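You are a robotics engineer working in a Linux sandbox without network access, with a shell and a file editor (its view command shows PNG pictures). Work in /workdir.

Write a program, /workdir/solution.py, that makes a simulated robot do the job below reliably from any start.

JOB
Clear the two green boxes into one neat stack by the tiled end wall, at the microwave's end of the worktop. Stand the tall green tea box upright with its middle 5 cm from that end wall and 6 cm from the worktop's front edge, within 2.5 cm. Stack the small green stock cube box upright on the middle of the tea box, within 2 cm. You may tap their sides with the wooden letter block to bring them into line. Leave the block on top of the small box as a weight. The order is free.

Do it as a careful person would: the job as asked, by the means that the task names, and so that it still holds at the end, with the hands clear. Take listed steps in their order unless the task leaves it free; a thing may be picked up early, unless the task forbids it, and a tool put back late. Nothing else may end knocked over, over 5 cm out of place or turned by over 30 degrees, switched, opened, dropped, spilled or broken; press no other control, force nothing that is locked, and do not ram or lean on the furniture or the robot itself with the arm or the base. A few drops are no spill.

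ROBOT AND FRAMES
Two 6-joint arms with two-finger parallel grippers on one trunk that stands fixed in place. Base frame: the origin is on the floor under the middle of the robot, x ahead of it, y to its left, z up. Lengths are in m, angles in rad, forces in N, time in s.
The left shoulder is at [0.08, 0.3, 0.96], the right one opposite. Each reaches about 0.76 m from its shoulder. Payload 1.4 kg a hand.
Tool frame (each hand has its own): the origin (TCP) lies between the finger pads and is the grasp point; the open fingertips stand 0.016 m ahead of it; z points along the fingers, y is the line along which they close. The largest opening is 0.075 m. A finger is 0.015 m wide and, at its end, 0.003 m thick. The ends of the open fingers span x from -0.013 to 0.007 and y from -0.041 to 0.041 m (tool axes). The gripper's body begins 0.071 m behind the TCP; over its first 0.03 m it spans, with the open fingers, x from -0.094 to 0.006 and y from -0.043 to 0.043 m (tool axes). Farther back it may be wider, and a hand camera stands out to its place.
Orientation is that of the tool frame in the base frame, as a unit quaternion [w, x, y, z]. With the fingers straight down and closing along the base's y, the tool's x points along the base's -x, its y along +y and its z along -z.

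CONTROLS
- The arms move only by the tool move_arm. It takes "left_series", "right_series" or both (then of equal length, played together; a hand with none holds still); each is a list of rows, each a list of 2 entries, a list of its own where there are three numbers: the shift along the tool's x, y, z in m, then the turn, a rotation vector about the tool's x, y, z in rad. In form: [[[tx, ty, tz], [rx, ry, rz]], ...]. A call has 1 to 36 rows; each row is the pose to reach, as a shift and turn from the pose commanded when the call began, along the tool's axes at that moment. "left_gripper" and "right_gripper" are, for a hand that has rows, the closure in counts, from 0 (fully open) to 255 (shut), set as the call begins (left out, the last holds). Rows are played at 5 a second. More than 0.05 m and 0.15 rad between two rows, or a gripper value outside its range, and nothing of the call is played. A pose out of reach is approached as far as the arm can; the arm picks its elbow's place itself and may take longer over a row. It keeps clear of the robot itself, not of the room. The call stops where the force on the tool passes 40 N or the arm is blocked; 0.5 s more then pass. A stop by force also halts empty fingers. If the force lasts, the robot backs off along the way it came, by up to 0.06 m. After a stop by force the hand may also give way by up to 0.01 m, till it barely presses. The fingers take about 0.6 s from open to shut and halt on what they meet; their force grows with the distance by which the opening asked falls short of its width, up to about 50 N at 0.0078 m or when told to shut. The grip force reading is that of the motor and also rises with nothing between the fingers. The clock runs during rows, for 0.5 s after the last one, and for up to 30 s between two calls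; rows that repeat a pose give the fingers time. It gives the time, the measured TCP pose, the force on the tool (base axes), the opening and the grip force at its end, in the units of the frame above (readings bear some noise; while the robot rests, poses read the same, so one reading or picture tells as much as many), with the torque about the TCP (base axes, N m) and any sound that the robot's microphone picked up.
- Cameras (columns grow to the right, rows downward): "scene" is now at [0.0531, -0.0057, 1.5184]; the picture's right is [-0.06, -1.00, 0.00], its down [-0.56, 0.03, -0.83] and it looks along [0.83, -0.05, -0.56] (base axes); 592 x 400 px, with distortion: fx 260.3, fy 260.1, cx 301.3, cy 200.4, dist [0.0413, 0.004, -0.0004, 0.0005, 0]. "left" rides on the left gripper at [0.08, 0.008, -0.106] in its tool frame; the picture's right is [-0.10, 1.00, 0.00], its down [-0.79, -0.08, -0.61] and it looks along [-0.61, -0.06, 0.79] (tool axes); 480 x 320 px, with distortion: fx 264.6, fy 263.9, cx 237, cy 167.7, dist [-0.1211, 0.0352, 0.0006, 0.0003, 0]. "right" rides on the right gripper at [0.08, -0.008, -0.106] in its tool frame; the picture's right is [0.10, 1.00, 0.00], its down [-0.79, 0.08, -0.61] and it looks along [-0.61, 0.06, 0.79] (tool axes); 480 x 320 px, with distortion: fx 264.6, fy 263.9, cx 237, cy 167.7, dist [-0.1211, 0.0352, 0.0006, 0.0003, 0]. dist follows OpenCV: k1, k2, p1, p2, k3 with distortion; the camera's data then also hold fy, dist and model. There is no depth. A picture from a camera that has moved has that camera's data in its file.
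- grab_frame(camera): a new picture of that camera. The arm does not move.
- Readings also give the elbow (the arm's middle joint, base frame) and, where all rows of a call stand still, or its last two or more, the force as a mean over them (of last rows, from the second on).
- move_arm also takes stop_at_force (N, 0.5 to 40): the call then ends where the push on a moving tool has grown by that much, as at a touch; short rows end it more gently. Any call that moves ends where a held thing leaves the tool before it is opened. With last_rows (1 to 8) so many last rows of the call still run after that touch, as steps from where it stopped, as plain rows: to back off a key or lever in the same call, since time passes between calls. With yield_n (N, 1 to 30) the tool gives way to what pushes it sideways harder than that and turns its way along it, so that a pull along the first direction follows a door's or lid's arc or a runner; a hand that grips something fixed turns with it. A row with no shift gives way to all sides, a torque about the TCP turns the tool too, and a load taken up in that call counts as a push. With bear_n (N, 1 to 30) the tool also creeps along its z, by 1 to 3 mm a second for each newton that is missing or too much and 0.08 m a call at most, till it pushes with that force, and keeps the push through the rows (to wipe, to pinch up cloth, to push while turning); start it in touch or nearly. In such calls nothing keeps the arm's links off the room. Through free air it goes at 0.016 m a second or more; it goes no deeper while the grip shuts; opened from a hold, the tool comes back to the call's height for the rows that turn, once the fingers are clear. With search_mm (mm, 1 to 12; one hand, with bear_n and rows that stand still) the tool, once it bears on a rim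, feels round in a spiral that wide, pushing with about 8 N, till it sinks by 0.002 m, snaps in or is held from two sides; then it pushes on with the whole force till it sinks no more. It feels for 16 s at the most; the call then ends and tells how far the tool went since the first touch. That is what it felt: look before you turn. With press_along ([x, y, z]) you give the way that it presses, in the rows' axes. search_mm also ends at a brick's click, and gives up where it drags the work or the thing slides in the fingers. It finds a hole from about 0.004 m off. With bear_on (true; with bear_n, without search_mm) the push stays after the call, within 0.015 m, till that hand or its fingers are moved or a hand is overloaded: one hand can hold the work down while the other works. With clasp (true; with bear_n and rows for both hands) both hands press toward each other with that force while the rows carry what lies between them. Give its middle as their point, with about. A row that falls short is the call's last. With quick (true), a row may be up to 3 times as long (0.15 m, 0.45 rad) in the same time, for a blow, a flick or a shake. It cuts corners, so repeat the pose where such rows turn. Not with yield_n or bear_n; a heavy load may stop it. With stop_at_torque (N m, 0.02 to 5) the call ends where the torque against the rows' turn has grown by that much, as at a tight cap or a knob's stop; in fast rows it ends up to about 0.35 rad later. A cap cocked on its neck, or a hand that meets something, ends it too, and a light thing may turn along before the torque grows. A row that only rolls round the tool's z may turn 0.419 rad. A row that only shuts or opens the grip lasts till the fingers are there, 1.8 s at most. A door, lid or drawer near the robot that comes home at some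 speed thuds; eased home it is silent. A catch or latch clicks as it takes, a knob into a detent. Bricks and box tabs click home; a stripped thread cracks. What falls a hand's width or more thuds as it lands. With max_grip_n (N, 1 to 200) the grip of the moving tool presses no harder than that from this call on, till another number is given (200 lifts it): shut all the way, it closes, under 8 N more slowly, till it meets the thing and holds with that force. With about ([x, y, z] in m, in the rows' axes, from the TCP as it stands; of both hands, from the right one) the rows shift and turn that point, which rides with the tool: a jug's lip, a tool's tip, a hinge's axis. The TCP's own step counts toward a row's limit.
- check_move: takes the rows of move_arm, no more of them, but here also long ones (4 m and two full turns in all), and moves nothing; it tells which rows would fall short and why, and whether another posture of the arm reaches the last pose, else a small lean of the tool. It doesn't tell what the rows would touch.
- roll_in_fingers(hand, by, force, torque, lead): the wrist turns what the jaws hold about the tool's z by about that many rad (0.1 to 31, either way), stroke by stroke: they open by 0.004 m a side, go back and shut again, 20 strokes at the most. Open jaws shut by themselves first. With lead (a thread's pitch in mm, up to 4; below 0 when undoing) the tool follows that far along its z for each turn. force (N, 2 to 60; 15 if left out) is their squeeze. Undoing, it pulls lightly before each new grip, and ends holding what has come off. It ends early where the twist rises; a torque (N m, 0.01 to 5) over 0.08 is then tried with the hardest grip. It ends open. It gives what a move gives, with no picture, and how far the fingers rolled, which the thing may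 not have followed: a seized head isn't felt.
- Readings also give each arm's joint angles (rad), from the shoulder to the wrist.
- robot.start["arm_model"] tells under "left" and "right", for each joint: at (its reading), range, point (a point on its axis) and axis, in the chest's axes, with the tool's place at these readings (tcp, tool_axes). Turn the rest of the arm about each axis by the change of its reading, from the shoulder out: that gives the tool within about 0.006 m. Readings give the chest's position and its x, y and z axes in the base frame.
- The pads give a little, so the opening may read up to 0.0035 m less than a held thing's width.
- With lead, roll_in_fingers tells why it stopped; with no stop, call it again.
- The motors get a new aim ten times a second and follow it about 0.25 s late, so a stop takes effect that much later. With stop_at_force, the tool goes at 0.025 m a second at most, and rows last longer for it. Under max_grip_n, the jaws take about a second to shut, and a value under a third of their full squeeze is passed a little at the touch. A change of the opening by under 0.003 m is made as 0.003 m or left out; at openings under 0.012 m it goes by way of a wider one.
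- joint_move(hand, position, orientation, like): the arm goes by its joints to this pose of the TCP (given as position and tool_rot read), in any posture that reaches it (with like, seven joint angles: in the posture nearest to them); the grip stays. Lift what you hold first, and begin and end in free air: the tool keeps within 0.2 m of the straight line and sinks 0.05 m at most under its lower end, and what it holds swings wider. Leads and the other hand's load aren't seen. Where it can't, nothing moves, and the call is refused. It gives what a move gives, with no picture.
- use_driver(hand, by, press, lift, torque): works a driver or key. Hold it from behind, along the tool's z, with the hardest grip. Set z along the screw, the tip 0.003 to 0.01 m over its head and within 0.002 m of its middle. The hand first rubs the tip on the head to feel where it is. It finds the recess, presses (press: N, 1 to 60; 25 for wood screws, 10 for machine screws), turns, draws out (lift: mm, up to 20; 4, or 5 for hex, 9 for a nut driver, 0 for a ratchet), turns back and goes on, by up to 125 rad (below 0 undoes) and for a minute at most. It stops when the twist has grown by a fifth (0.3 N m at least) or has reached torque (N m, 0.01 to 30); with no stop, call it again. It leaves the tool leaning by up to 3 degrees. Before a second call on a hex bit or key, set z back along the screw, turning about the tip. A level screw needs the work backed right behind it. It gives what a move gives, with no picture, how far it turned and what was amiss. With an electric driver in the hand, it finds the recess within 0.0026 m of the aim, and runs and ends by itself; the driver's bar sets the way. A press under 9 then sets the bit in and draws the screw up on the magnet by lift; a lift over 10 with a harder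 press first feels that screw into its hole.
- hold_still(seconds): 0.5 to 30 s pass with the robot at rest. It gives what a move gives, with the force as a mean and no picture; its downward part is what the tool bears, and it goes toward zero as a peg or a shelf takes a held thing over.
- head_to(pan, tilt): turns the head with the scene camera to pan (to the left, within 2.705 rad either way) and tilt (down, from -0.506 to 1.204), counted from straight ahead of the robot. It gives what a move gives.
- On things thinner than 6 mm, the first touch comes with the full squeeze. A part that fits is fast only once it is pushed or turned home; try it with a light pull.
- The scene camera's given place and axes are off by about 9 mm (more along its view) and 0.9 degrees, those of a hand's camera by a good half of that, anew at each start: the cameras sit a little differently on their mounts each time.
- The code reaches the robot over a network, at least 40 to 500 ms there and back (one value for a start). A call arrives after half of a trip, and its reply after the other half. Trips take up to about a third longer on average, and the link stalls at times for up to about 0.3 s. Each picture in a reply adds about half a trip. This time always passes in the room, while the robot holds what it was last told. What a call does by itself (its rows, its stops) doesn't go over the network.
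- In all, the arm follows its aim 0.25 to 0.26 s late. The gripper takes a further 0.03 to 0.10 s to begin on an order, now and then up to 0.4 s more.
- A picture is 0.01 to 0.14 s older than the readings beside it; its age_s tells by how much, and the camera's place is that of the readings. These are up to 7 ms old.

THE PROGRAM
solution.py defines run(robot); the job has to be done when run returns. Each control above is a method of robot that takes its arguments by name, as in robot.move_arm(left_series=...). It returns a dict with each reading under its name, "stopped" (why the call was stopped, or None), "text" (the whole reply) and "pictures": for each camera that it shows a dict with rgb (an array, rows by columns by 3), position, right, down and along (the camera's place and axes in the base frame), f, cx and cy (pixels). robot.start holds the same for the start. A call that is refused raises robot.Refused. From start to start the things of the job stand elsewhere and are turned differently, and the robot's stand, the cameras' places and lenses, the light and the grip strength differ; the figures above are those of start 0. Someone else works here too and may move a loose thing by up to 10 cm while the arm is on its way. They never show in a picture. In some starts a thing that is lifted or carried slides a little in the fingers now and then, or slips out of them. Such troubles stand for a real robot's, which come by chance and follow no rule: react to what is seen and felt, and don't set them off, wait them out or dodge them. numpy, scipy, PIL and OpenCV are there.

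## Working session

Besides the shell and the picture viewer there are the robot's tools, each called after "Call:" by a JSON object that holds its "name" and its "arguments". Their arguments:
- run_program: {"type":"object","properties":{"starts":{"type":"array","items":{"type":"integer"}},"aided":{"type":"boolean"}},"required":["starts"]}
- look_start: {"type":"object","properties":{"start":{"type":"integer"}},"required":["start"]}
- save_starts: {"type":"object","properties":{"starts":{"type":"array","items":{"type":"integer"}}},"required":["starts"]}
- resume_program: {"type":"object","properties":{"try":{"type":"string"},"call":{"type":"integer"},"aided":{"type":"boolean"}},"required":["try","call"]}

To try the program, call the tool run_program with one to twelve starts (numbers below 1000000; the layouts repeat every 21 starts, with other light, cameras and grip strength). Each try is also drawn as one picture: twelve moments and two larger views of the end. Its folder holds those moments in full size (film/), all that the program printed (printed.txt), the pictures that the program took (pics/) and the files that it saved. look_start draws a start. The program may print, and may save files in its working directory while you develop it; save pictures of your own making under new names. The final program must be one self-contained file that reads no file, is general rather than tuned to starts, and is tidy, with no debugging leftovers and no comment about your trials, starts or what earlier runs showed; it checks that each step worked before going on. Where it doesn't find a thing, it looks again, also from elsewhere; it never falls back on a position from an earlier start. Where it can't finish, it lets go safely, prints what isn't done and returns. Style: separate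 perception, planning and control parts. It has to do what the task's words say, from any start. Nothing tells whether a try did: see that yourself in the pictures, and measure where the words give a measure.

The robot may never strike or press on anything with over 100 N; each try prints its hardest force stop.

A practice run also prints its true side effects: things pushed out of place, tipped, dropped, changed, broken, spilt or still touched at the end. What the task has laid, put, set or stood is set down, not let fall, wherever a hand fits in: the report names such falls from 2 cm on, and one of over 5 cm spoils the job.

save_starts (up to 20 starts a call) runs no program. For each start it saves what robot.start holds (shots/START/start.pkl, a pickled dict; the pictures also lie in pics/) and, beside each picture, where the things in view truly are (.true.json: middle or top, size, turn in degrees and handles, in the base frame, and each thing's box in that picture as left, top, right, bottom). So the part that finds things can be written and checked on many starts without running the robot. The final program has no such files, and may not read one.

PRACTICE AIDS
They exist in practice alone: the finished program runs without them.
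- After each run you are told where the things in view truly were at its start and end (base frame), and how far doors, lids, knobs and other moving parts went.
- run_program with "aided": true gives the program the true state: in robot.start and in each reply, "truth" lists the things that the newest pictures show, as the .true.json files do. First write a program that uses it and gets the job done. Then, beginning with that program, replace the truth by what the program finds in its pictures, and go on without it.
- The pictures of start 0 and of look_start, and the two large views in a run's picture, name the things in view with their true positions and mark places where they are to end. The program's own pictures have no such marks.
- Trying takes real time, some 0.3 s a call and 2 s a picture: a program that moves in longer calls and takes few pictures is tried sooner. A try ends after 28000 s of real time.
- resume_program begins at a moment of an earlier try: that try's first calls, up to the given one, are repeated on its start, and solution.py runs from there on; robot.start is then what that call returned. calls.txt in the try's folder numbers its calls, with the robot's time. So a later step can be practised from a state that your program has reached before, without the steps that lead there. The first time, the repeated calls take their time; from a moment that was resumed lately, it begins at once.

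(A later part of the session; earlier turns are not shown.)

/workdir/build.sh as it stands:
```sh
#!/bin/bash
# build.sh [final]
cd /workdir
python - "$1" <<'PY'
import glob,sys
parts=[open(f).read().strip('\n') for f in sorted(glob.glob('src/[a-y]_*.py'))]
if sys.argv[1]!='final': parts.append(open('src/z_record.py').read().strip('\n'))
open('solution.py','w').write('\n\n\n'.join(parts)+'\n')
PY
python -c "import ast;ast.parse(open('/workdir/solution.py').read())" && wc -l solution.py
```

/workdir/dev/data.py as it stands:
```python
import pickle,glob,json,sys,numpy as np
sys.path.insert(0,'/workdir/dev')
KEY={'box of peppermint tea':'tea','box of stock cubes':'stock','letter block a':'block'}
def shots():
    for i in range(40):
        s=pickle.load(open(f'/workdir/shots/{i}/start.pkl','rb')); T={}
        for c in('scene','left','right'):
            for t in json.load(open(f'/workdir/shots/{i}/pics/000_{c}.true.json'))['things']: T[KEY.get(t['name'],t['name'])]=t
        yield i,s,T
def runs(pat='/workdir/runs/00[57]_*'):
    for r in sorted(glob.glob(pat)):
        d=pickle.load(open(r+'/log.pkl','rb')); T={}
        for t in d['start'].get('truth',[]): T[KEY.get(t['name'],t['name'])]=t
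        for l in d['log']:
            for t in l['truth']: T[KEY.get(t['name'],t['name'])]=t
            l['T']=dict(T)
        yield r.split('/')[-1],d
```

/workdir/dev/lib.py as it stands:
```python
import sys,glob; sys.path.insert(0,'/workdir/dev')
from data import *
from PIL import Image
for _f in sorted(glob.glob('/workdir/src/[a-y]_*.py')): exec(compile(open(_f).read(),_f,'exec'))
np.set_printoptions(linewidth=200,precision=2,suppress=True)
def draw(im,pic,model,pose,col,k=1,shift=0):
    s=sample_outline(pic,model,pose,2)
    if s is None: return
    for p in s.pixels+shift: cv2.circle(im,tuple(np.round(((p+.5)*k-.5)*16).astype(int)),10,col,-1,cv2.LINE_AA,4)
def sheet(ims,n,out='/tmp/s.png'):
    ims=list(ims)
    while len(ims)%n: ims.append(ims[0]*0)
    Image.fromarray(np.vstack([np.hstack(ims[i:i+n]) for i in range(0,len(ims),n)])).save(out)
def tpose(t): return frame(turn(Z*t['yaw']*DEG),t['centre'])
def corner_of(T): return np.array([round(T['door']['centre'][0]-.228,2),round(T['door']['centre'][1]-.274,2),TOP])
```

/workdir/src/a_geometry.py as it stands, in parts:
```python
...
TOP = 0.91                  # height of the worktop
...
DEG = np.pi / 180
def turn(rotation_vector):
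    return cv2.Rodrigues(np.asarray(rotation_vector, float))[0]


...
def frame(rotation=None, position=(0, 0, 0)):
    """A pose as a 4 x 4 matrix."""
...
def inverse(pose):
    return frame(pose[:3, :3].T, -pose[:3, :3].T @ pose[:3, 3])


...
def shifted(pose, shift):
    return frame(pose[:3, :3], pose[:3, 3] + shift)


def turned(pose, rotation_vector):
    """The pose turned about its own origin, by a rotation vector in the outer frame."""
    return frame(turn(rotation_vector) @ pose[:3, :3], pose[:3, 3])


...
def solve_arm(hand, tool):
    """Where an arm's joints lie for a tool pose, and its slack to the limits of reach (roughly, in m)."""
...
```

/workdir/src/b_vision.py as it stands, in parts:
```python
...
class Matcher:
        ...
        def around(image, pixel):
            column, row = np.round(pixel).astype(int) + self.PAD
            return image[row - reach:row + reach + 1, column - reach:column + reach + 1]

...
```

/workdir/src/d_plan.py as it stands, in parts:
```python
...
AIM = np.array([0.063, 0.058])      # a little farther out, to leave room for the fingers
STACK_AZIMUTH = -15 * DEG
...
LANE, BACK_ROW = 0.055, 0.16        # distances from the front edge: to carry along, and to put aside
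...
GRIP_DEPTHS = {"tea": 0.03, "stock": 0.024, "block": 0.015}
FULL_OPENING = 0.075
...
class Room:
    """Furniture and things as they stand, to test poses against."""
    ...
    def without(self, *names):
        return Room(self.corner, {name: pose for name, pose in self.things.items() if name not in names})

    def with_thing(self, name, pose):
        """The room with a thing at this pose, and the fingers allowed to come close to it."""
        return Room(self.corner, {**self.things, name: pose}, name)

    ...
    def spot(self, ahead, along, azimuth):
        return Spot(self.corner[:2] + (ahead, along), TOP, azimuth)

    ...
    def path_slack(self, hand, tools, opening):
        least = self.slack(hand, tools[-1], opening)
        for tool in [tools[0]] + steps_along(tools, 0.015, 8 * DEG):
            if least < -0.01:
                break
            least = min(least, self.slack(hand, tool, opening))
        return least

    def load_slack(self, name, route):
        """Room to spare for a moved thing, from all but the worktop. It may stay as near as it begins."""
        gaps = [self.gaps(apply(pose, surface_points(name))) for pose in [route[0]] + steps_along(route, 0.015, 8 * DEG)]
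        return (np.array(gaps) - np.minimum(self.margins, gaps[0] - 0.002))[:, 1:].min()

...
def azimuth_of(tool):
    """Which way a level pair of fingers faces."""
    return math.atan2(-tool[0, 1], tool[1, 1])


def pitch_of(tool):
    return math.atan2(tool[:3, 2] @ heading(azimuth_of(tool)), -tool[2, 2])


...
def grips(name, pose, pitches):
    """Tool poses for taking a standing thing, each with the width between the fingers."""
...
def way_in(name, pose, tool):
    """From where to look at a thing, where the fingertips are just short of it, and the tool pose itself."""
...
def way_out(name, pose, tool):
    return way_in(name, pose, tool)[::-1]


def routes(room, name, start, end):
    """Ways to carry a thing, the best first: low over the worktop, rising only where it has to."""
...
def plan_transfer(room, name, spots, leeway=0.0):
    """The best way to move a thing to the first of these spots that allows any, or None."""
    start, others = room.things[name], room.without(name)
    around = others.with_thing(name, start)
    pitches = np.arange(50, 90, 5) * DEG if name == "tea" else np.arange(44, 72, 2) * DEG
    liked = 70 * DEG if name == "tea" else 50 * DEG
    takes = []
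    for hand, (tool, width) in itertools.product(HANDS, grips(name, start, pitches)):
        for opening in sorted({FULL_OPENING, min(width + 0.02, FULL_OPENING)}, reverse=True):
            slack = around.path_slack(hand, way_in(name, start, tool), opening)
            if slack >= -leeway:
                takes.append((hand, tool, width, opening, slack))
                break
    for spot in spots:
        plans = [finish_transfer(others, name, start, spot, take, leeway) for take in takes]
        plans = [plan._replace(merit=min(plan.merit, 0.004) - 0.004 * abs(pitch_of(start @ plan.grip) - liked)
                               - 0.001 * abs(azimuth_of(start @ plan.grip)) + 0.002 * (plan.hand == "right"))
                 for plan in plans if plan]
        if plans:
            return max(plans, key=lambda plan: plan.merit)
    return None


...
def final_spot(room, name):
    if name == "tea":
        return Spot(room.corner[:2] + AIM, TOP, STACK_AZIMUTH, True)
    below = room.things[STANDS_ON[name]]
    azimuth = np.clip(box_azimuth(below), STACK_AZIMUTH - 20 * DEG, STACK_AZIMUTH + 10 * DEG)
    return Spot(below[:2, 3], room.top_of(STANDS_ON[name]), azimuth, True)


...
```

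```bash
cd /workdir/dev && time python3 t_plan.py 2>&1 | cut -c1-260
```

```text
0 True 2s PUSH l az-40 p75 yz-0.7 turn40 d[-1. -6.] m6 | te l az-60 p70>[ 7 55] r3 m3 | te r az-0 p75>[6 6] r3 m6 | st r az0 p56>[6 6] r5 m6 a50 | bl r az-0 p52>[ 7 35] r3 m3 | bl r az-0 p68>[6 6] r5 m5 a35
1 True 2s te r az5 p75>[6 6] r5 m6 | st r az0 p56>[6 6] r5 m6 a50 | bl r az-0 p52>[ 7 35] r3 m3 | bl r az-0 p68>[6 6] r5 m5 a35
2 True 1s te r az-0 p75>[6 6] r5 m6 | st r az-0 p56>[6 6] r5 m6 a50 | bl r az-0 p52>[6 6] r5 m2 a35
3 True 1s te r az9 p75>[6 6] r4 m5 | st r az0 p56>[6 6] r5 m6 a50 | bl r az-0 p52>[6 6] r5 m2 a35
4 True 2s te l az-5 p70>[ 7 55] r3 m4 | te r az-0 p75>[6 6] r3 m6 | st r az0 p56>[6 6] r5 m6 a50 | bl r az-0 p52>[ 7 35] r3 m3 | bl r az-0 p68>[6 6] r5 m5 a35
5 True 2s PUSH l az-42 p65 yz-0.6 turn30 d[ 1. -4.] m6 | te l az-52 p70>[ 7 55] r3 m3 | te r az-0 p75>[6 6] r3 m6 | st r az0 p56>[6 6] r5 m6 a50 | bl r az0 p52>[ 7 35] r3 m3 | bl r az0 p68>[6 6] r5 m5 a35
6 True 1s PUSH l az-45 p65 yz-0.6 turn20 d[ 0. -3.] m6 | te l az-65 p70>[ 7 47] r3 m3 | te r az-0 p75>[6 6] r3 m6 | st r az0 p56>[6 6] r5 m6 a50 | bl r az-0 p52>[6 6] r5 m2 a35
7 True 2s PUSH l az-46 p65 yz-0.6 turn30 d[ 0. -4.] m6 | te l az-56 p70>[ 7 55] r3 m3 | te r az-0 p75>[6 6] r3 m6 | st r az0 p56>[6 6] r5 m6 a50 | bl r az-0 p52>[ 7 35] r3 m3 | bl r az-0 p68>[6 6] r5 m5 a35
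8 True 3s PUSH l az-51 p65 yz-0.6 turn30 d[-0. -4.] m6 | te l az-61 p70>[ 7 55] r3 m3 | te r az-0 p75>[6 6] r3 m6 | st r az0 p56>[6 6] r5 m6 a50 | bl r az-0 p52>[ 7 35] r3 m3 | bl r az-0 p68>[6 6] r5 m5 a35
9 True 1s te l az0 p70>[ 7 55] r3 m4 | te r az0 p75>[6 6] r3 m6 | st r az0 p56>[6 6] r5 m6 a50 | bl r az-0 p52>[6 6] r5 m2 a35
10 True 2s te l az-10 p70>[ 7 55] r3 m4 | te r az-0 p75>[6 6] r3 m6 | st r az0 p56>[6 6] r5 m6 a50 | bl r az-0 p52>[ 7 35] r3 m3 | bl r az-0 p68>[6 6] r5 m5 a35
11 True 2s te l az-10 p70>[ 7 55] r3 m4 | te r az0 p75>[6 6] r3 m6 | st r az0 p56>[6 6] r5 m6 a50 | bl r az-0 p52>[ 7 35] r3 m3 | bl r az-0 p68>[6 6] r5 m5 a35
12 True 1s PUSH l az-67 p65 yz-0.9 turn30 d[ 0. -4.] m5 | te l az-57 p70>[ 7 55] r3 m3 | te r az-0 p75>[6 6] r3 m6 | st r az0 p56>[6 6] r5 m6 a50 | bl r az0 p52>[6 6] r5 m2 a35
13 True 1s PUSH l az-23 p65 yz-0.6 turn20 d[ 0. -3.] m5 | te l az-63 p70>[ 7 55] r3 m3 | te r az-0 p75>[6 6] r3 m6 | st r az0 p56>[6 6] r5 m6 a50 | bl r az-0 p52>[6 6] r5 m2 a35
14 True 2s PUSH l az-30 p65 yz-0.6 turn40 d[ 1. -6.] m5 | te l az-50 p70>[ 7 55] r3 m3 | te r az0 p75>[6 6] r3 m6 | st r az-0 p56>[6 6] r5 m6 a50 | bl r az-0 p52>[ 7 35] r3 m3 | bl r az-0 p68>[6 6] r5 m5 a35
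15 True 3s PUSH l az-53 p75 yz-0.7 turn40 d[ 0. -6.] m6 | te l az-53 p70>[ 7 55] r3 m3 | te r az0 p75>[6 6] r3 m6 | st r az0 p56>[6 6] r5 m6 a50 | bl r az0 p52>[ 7 35] r3 m3 | bl r az0 p68>[6 6] r5 m5 a35
16 True 2s PUSH l az-40 p65 yz-0.6 turn30 d[ 1. -4.] m6 | te l az-50 p70>[ 7 55] r3 m3 | te r az0 p75>[6 6] r3 m6 | st r az0 p56>[6 6] r5 m6 a50 | bl r az-0 p52>[ 7 35] r3 m3 | bl r az-0 p68>[6 6] r5 m5 a35
17 True 3s PUSH l az-39 p65 yz0.9 turn60 d[ 1. -9.] m2 | te l az-39 p70>[ 7 55] r3 m3 | te r az-0 p75>[6 6] r3 m6 | st r az0 p56>[6 6] r5 m6 a50 | bl r az-0 p52>[ 7 35] r3 m3 | bl r az-0 p68>[6 6] r5 m5 a35
18 True 1s te r az8 p75>[6 6] r5 m5 | st r az0 p56>[6 6] r5 m6 a50 | bl r az-0 p52>[6 6] r5 m2 a35
19 True 2s PUSH l az-46 p65 yz-0.6 turn30 d[ 0. -4.] m6 | te l az-56 p70>[ 7 55] r3 m3 | te r az-0 p75>[6 6] r3 m6 | st r az0 p56>[6 6] r5 m6 a50 | bl r az-0 p52>[ 7 35] r3 m3 | bl r az-0 p68>[6 6] r5 m5 a35
20 True 2s te l az-2 p70>[ 7 55] r3 m4 | te r az0 p75>[6 6] r3 m6 | st r az-0 p56>[6 6] r5 m6 a50 | bl r az-0 p52>[ 7 35] r3 m3 | bl r az-0 p68>[6 6] r5 m5 a35
real	0m36.857s
user	0m36.836s
sys	0m0.052s
```

```bash
cd /workdir/dev && cat > t_blk.py <<'EOF'
from lib import *
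import lib
G=sys.modules['lib'].__dict__
for corner in ([.52,-.54,TOP],[.47,-.54,TOP],[.47,-.49,TOP]):
  corner=np.array(corner)
  for depth in (0.013,0.015):
    GRIP_DEPTHS['block']=depth
    tea=frame(turn(Z*STACK_AZIMUTH),corner+[*AIM,.065]); stock=shifted(tea,Z*.095)
    blk=frame(None,corner+[BACK_ROW,.37,.02])
    room=Room(corner,dict(tea=tea,stock=stock,block=blk)); name='block'; others=room.without(name); around=others.with_thing(name,blk); spot=final_spot(room,name)
    print(corner,depth)
    for tool,width in grips(name,blk,np.arange(44,72,4)*DEG):
        if abs(azimuth_of(tool))>.1: continue
        s=around.path_slack('right',way_in(name,blk,tool),FULL_OPENING)
        grip=inverse(blk)@tool
        end=turned(blk,Z*(spot.azimuth-azimuth_of(tool))); end[:3,3]=(*spot.position,spot.support+.02)
        after=others.with_thing(name,end)
        ex=after.path_slack('right',way_out(name,end,end@grip),width+.024)
        rs=[(others.load_slack(name,r[:-1]),others.path_slack('right',[p@grip for p in r],width)) for r in routes(others,name,blk,end)]
        print('  p%.0f take %.1f (reach %.1f) exit %.1f (reach %.1f)'%(pitch_of(tool)/DEG,s*1e3,(solve_arm('right',tool).slack-.012)*1e3,ex*1e3,(solve_arm('right',end@grip).slack-.012)*1e3),[('%.0f/%.0f'%(a*1e3,b*1e3)) for a,b in rs])
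EOF
python3 t_blk.py
```

```text
[ 0.52 -0.54  0.91] 0.013
  p44 take -9.7 (reach -9.7) exit -40.1 (reach -40.1) ['20/-40', '20/-40', '20/-40', '20/-40', '20/-40', '20/-40', '20/-40', '20/-40', '8/-40']
  p48 take 3.1 (reach 6.5) exit -23.2 (reach -23.2) ['20/-23', '20/-23', '20/-23', '20/-23', '20/-23', '20/-23', '20/-23', '20/-23', '8/-23']
  p52 take 3.6 (reach 22.3) exit -6.2 (reach -6.2) ['20/-15', '20/-15', '20/-14', '20/-14', '20/-13', '20/-13', '20/-10', '20/-10', '8/-14']
  p56 take -3.5 (reach 37.6) exit -2.5 (reach 10.8) ['20/-17', '20/-17', '20/-17', '20/-17', '20/-10', '20/-10', '20/-10', '20/-10', '8/-12']
  p60 take -13.7 (reach 52.2) exit -0.5 (reach 27.8) ['20/-11', '20/-11', '20/0', '20/0', '20/2', '20/2', '20/2', '20/2', '8/-12']
  p64 take -23.8 (reach 66.1) exit 1.4 (reach 44.7) ['20/-8', '20/-8', '20/-8', '20/-8', '20/-8', '20/-8', '20/-8', '20/-8', '8/-12']
  p68 take -33.8 (reach 79.0) exit 3.3 (reach 61.3) ['20/-18', '20/-18', '20/-18', '20/-18', '20/-18', '20/-18', '20/-18', '20/-18', '8/-18']
[ 0.52 -0.54  0.91] 0.015
  p44 take -9.0 (reach -9.0) exit -38.7 (reach -38.7) ['20/-39', '20/-39', '20/-39', '20/-39', '20/-39', '20/-39', '20/-39', '20/-39', '8/-39']
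  p48 take 1.1 (reach 7.2) exit -21.8 (reach -21.8) ['20/-22', '20/-22', '20/-22', '20/-22', '20/-22', '20/-22', '20/-22', '20/-22', '8/-22']
  p52 take 1.6 (reach 23.0) exit -4.8 (reach -4.8) ['20/-14', '20/-14', '20/-12', '20/-12', '20/-11', '20/-11', '20/-11', '20/-11', '8/-13']
  p56 take -5.5 (reach 38.2) exit -2.5 (reach 12.2) ['20/-16', '20/-16', '20/-15', '20/-15', '20/-9', '20/-9', '20/-9', '20/-9', '8/-11']
  p60 take -15.7 (reach 52.8) exit -0.5 (reach 29.2) ['20/-9', '20/-9', '20/0', '20/0', '20/0', '20/0', '20/0', '20/0', '8/-10']
  p64 take -25.8 (reach 66.7) exit 1.4 (reach 46.0) ['20/-10', '20/-10', '20/-10', '20/-10', '20/-10', '20/-10', '20/-10', '20/-10', '8/-11']
  p68 take -35.8 (reach 79.5) exit 3.3 (reach 62.6) ['20/-20', '20/-20', '20/-20', '20/-20', '20/-20', '20/-20', '20/-20', '20/-20', '8/-20']
[ 0.47 -0.54  0.91] 0.013
  p44 take 2.6 (reach 35.2) exit -8.3 (reach -7.1) ['20/-12', '20/-12', '20/-11', '20/-11', '20/-12', '20/-12', '20/-10', '20/-10', '8/-14']
  p48 take 3.1 (reach 51.4) exit -6.3 (reach 9.6) ['20/-16', '20/-16', '20/-16', '20/-16', '20/-11', '20/-11', '20/-13', '20/-13', '8/-14']
  p52 take 3.6 (reach 67.4) exit -4.4 (reach 26.5) ['20/-10', '20/-10', '20/0', '20/0', '20/4', '20/4', '20/4', '20/4', '8/-14']
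  p56 take -3.5 (reach 82.9) exit -2.5 (reach 43.4) ['20/4', '20/4', '20/4', '20/4', '20/4', '20/4', '20/4', '20/4', '8/-16']
  p60 take -13.7 (reach 97.8) exit -0.5 (reach 60.5) ['20/2', '20/2', '20/2', '20/2', '20/2', '20/2', '20/2', '20/2', '8/-19']
  p64 take -23.8 (reach 111.9) exit 1.4 (reach 77.4) ['20/-8', '20/-8', '20/-8', '20/-8', '20/-8', '20/-8', '20/-8', '20/-8', '8/-8']
  p68 take -33.8 (reach 125.2) exit 3.3 (reach 94.3) ['20/-18', '20/-18', '20/-18', '20/-18', '20/-18', '20/-18', '20/-18', '20/-18', '8/-18']
[ 0.47 -0.54  0.91] 0.015
  p44 take 0.6 (reach 35.9) exit -8.3 (reach -5.6) ['20/-10', '20/-10', '20/-21', '20/-21', '20/-10', '20/-10', '20/-10', '20/-10', '8/-13']
  p48 take 1.1 (reach 52.2) exit -6.3 (reach 11.1) ['20/-14', '20/-14', '20/-15', '20/-15', '20/-11', '20/-11', '20/-11', '20/-11', '8/-12']
  p52 take 1.6 (reach 68.1) exit -4.4 (reach 27.9) ['20/-8', '20/-8', '20/2', '20/2', '20/2', '20/2', '20/2', '20/2', '8/-13']
  p56 take -5.5 (reach 83.6) exit -2.5 (reach 44.9) ['20/2', '20/2', '20/2', '20/2', '20/2', '20/2', '20/2', '20/2', '8/-15']
  p60 take -15.7 (reach 98.4) exit -0.5 (reach 61.9) ['20/0', '20/0', '20/0', '20/0', '20/0', '20/0', '20/0', '20/0', '8/-18']
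  p64 take -25.8 (reach 112.5) exit 1.4 (reach 78.9) ['20/-10', '20/-10', '20/-10', '20/-10', '20/-10', '20/-10', '20/-10', '20/-10', '8/-10']
  p68 take -35.8 (reach 125.7) exit 3.3 (reach 95.7) ['20/-20', '20/-20', '20/-20', '20/-20', '20/-20', '20/-20', '20/-20', '20/-20', '8/-20']
[ 0.47 -0.49  0.91] 0.013
  p44 take 2.6 (reach 20.1) exit -8.3 (reach 4.3) ['20/-12', '20/-12', '20/-12', '20/-12', '20/-12', '20/-12', '20/-10', '20/-10', '8/-12']
  p48 take 3.1 (reach 36.0) exit -6.3 (reach 21.0) ['20/-16', '20/-16', '20/-17', '20/-17', '20/-7', '20/-7', '20/-2', '20/-2', '8/-11']
  p52 take 3.6 (reach 51.7) exit -4.4 (reach 37.8) ['20/-10', '20/-10', '20/-0', '20/-0', '20/4', '20/4', '20/4', '20/4', '8/-11']
  p56 take -3.5 (reach 66.9) exit -2.5 (reach 54.8) ['20/4', '20/4', '20/4', '20/4', '20/4', '20/4', '20/4', '20/4', '8/-11']
  p60 take -13.7 (reach 81.5) exit -0.5 (reach 71.9) ['20/2', '20/2', '20/2', '20/2', '20/2', '20/2', '20/2', '20/2', '8/-13']
  p64 take -23.8 (reach 95.4) exit 1.4 (reach 88.9) ['20/-8', '20/-8', '20/-8', '20/-8', '20/-8', '20/-8', '20/-8', '20/-8', '8/-15']
  p68 take -33.8 (reach 108.4) exit 3.3 (reach 105.8) ['20/-18', '20/-18', '20/-18', '20/-18', '20/-18', '20/-18', '20/-18', '20/-18', '8/-18']
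[ 0.47 -0.49  0.91] 0.015
  p44 take 0.6 (reach 20.8) exit -8.3 (reach 5.8) ['20/-10', '20/-10', '20/-10', '20/-10', '20/-11', '20/-11', '20/-11', '20/-11', '8/-11']
  p48 take 1.1 (reach 36.8) exit -6.3 (reach 22.5) ['20/-15', '20/-15', '20/-15', '20/-15', '20/-6', '20/-6', '20/-0', '20/-0', '8/-10']
  p52 take 1.6 (reach 52.4) exit -4.4 (reach 39.3) ['20/-9', '20/-9', '20/1', '20/1', '20/2', '20/2', '20/2', '20/2', '8/-18']
  p56 take -5.5 (reach 67.5) exit -2.5 (reach 56.3) ['20/2', '20/2', '20/2', '20/2', '20/2', '20/2', '20/2', '20/2', '8/-10']
  p60 take -15.7 (reach 82.1) exit -0.5 (reach 73.4) ['20/0', '20/0', '20/0', '20/0', '20/0', '20/0', '20/0', '20/0', '8/-12']
  p64 take -25.8 (reach 96.0) exit 1.4 (reach 90.4) ['20/-10', '20/-10', '20/-10', '20/-10', '20/-10', '20/-10', '20/-10', '20/-10', '8/-14']
  p68 take -35.8 (reach 108.9) exit 3.3 (reach 107.3) ['20/-20', '20/-20', '20/-20', '20/-20', '20/-20', '20/-20', '20/-20', '20/-20', '8/-20']
```

```bash
cd /workdir/dev && cat > t_blk.py <<'EOF'
from lib import *
for corner in ([.52,-.54,TOP],):
  corner=np.array(corner)
  for depth,at in ((0.015,(.07,.35)),(0.015,(.07,.27)),(.015,(.11,.3)),(.015,(.13,.3))):
    GRIP_DEPTHS['block']=depth
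    tea=frame(turn(Z*STACK_AZIMUTH),corner+[*AIM,.065]); stock=shifted(tea,Z*.095)
    blk=frame(None,corner+[*at,.02])
    room=Room(corner,dict(tea=tea,stock=stock,block=blk)); name='block'; others=room.without(name); around=others.with_thing(name,blk); spot=final_spot(room,name)
    print(corner,depth,at)
    for tool,width in grips(name,blk,np.arange(54,72,2)*DEG):
        if abs(azimuth_of(tool))>.1: continue
        s=around.path_slack('right',way_in(name,blk,tool),FULL_OPENING)
        grip=inverse(blk)@tool
        end=turned(blk,Z*(spot.azimuth-azimuth_of(tool))); end[:3,3]=(*spot.position,spot.support+.02)
        after=others.with_thing(name,end)
        ex=[after.path_slack('right',way_out(name,end,end@grip),width+w)*1e3 for w in (.024,.014)]
        rs=[(others.load_slack(name,r[:-1]),others.path_slack('right',[p@grip for p in r],width)) for r in routes(others,name,blk,end)]
        print('  p%.0f take %.1f exit %.1f %.1f'%(pitch_of(tool)/DEG,s*1e3,*ex),[('%.0f'%(b*1e3)) for a,b in rs][::2])
EOF
python3 t_blk.py; grep -h "TRANSFER block" ../runs/012*/trace.txt | cut -c1-70
```

```text
[ 0.52 -0.54  0.91] 0.015 (0.07, 0.35)
  p54 take 1.9 exit -3.4 1.4 ['-15', '-14', '-13', '-11', '-11']
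  p56 take 2.2 exit -2.5 2.4 ['-16', '-15', '-9', '-9', '-9']
  p58 take 2.6 exit -1.5 3.3 ['-18', '-7', '-0', '-0', '-0']
  p60 take 2.9 exit -0.5 4.3 ['-9', '2', '3', '3', '3']
  p62 take 3.3 exit 0.5 5.3 ['-1', '3', '3', '3', '3']
  p64 take 3.7 exit 1.4 5.6 ['3', '4', '4', '4', '4']
  p66 take 4.1 exit 2.4 6.0 ['0', '4', '4', '4', '4']
  p68 take 4.5 exit 3.3 6.3 ['-2', '5', '5', '5', '5']
  p70 take 4.9 exit 4.3 6.7 ['-4', '5', '5', '5', '5']
[ 0.52 -0.54  0.91] 0.015 (0.07, 0.27)
  p54 take 1.9 exit -3.4 1.4 ['-15', '-14', '-13', '-11', '-12']
  p56 take 2.2 exit -2.5 2.4 ['-16', '-15', '-9', '-9', '-9']
  p58 take 2.6 exit -1.5 3.3 ['-18', '-7', '-0', '-0', '-0']
  p60 take 2.9 exit -0.5 4.3 ['-9', '2', '3', '3', '3']
  p62 take 3.3 exit 0.5 5.3 ['-1', '3', '3', '3', '3']
  p64 take 3.7 exit 1.4 5.6 ['3', '4', '4', '4', '4']
  p66 take 4.1 exit 2.4 6.0 ['0', '4', '4', '4', '4']
  p68 take 4.5 exit 3.3 6.3 ['-2', '5', '5', '5', '5']
  p70 take 4.9 exit 4.3 6.7 ['-4', '5', '5', '5', '5']
[ 0.52 -0.54  0.91] 0.015 (0.11, 0.3)
  p54 take 1.9 exit -3.4 1.4 ['-15', '-14', '-13', '-11', '-12']
  p56 take 2.2 exit -2.5 2.4 ['-16', '-15', '-9', '-9', '-13']
  p58 take 2.6 exit -1.5 3.3 ['-18', '-7', '-0', '-0', '-14']
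  p60 take 2.9 exit -0.5 4.3 ['-9', '2', '3', '3', '-6']
  p62 take 3.3 exit 0.5 5.3 ['-1', '3', '3', '3', '2']
  p64 take 3.7 exit 1.4 5.6 ['3', '4', '4', '4', '4']
  p66 take 4.1 exit 2.4 6.0 ['0', '4', '4', '4', '4']
  p68 take 4.5 exit 3.3 6.3 ['-2', '5', '5', '5', '5']
  p70 take 4.9 exit 4.3 6.7 ['-4', '5', '5', '5', '5']
[ 0.52 -0.54  0.91] 0.015 (0.13, 0.3)
  p54 take 1.9 exit -3.4 1.4 ['-15', '-14', '-13', '-11', '-17']
  p56 take 0.8 exit -2.5 2.4 ['-16', '-15', '-9', '-9', '-18']
  p58 take -2.9 exit -1.5 3.3 ['-18', '-7', '-0', '-0', '-19']
  p60 take -6.0 exit -0.5 4.3 ['-9', '2', '3', '3', '-11']
  p62 take -8.2 exit 0.5 5.3 ['-1', '0', '0', '0', '-12']
  p64 take -9.3 exit 1.4 5.6 ['-4', '-4', '-4', '-4', '-4']
  p66 take -10.3 exit 2.4 6.0 ['-8', '-8', '-8', '-8', '-8']
  p68 take -11.6 exit 3.3 6.3 ['-11', '-11', '-11', '-11', '-11']
  p70 take -13.0 exit 4.3 6.7 ['-13', '-13', '-13', '-13', '-13']
 29  39.7 TRANSFER block right az-29 p52 to [677 -161 930] m5 | te[651
129 166.6 TRANSFER block right az1 p52 to [589 -183 930] m5 | te[585 -
155 201.0 TRANSFER block right az0 p70 to [581 -480 1120] m2 | te[585 
 41  59.1 TRANSFER block right az37 p52 to [678 -160 930] m5 | te[660 
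165 227.1 TRANSFER block right az3 p52 to [586 -145 930] m5 | te[585 -
193 264.5 TRANSFER block right az1 p58 to [569 -472 1120] m5 | te[585 
218 300.3 TRANSFER block right az1 p58 to [568 -471 1120] m5 | te[585 
243 334.2 TRANSFER block right az1 p58 to [568 -471 1120] m5 | te[585 
267 367.1 TRANSFER block right az1 p58 to [568 -471 1120] m5 | te[585 
 40  52.8 TRANSFER block right az35 p52 to [682 -170 930] m5 | te[627 
165 207.6 TRANSFER block right az2 p52 to [596 -150 930] m5 | te[584 -
191 240.7 TRANSFER block right az0 p62 to [584 -480 1120] m5 | te[584 
 43  53.7 TRANSFER block right az-27 p52 to [689 -177 930] m5 | te[670
204 268.3 TRANSFER block right az0 p52 to [595 -193 930] m6 | te[586 -
229 299.3 TRANSFER block right az1 p62 to [589 -484 1120] m5 | te[586 
 30  50.6 TRANSFER block right az17 p52 to [682 -177 930] m5 | te[658 
 46  66.5 TRANSFER block right az14 p52 to [687 -181 930] m5 | te[637 
 34  49.9 TRANSFER block right az10 p54 to [680 -175 930] m3 | te[617 
175 251.9 TRANSFER block right az-1 p52 to [592 -192 930] m5 | te[584 
199 286.4 TRANSFER block right az-1 p70 to [580 -485 1120] m5 | te[584
 37  45.6 TRANSFER block right az25 p52 to [628 -175 930] m5 | te[597 
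 48  60.0 TRANSFER block right az36 p52 to [627 -174 930] m5 | te[597 
178 215.6 TRANSFER block right az0 p54 to [525 -486 1121] m3 | te[534 
```

```bash
cd /workdir && sed -i 's/plan._replace(merit=min(plan.merit, 0.004) - 0.004/plan._replace(merit=min(plan.merit, 0.003) - 0.004/' src/d_plan.py && ./build.sh && cd dev && python3 t_plan.py 2>&1 | cut -c1-260 | awk -F'|' '{print $1, "|", $(NF-2), "|", $(NF-1), "|", $NF}' | head -8
```

```text
1764 solution.py
0 True 2s PUSH l az-40 p75 yz-0.7 turn40 d[-1. -6.] m6  |  st r az0 p54>[6 6] r5 m5 a50  |  bl r az-0 p52>[ 7 35] r3 m3  |  bl r az-0 p62>[6 6] r5 m4 a35
1 True 1s te r az5 p75>[6 6] r5 m5  |  st r az0 p54>[6 6] r5 m5 a50  |  bl r az-0 p52>[ 7 35] r3 m3  |  bl r az-0 p62>[6 6] r5 m4 a35
2 True 1s te r az-0 p75>[6 6] r5 m5  | 2 True 1s te r az-0 p75>[6 6] r5 m5  |  st r az-0 p54>[6 6] r5 m5 a50  |  bl r az-0 p52>[6 6] r5 m2 a35
3 True 1s te r az9 p75>[6 6] r4 m4  | 3 True 1s te r az9 p75>[6 6] r4 m4  |  st r az0 p54>[6 6] r5 m5 a50  |  bl r az-0 p52>[6 6] r5 m2 a35
4 True 2s te l az-5 p70>[ 7 55] r3 m3  |  st r az0 p54>[6 6] r5 m5 a50  |  bl r az-0 p52>[ 7 35] r3 m3  |  bl r az-0 p62>[6 6] r5 m4 a35
5 True 2s PUSH l az-42 p65 yz-0.6 turn30 d[ 1. -4.] m6  |  st r az0 p54>[6 6] r5 m5 a50  |  bl r az0 p52>[ 7 35] r3 m3  |  bl r az0 p62>[6 6] r5 m4 a35
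6 True 1s PUSH l az-45 p65 yz-0.6 turn20 d[ 0. -3.] m6  |  te r az-0 p75>[6 6] r3 m5  |  st r az0 p54>[6 6] r5 m5 a50  |  bl r az-0 p52>[6 6] r5 m2 a35
7 True 2s PUSH l az-46 p65 yz-0.6 turn30 d[ 0. -4.] m6  |  st r az0 p54>[6 6] r5 m5 a50  |  bl r az-0 p52>[ 7 35] r3 m3  |  bl r az-0 p62>[6 6] r5 m4 a35
```

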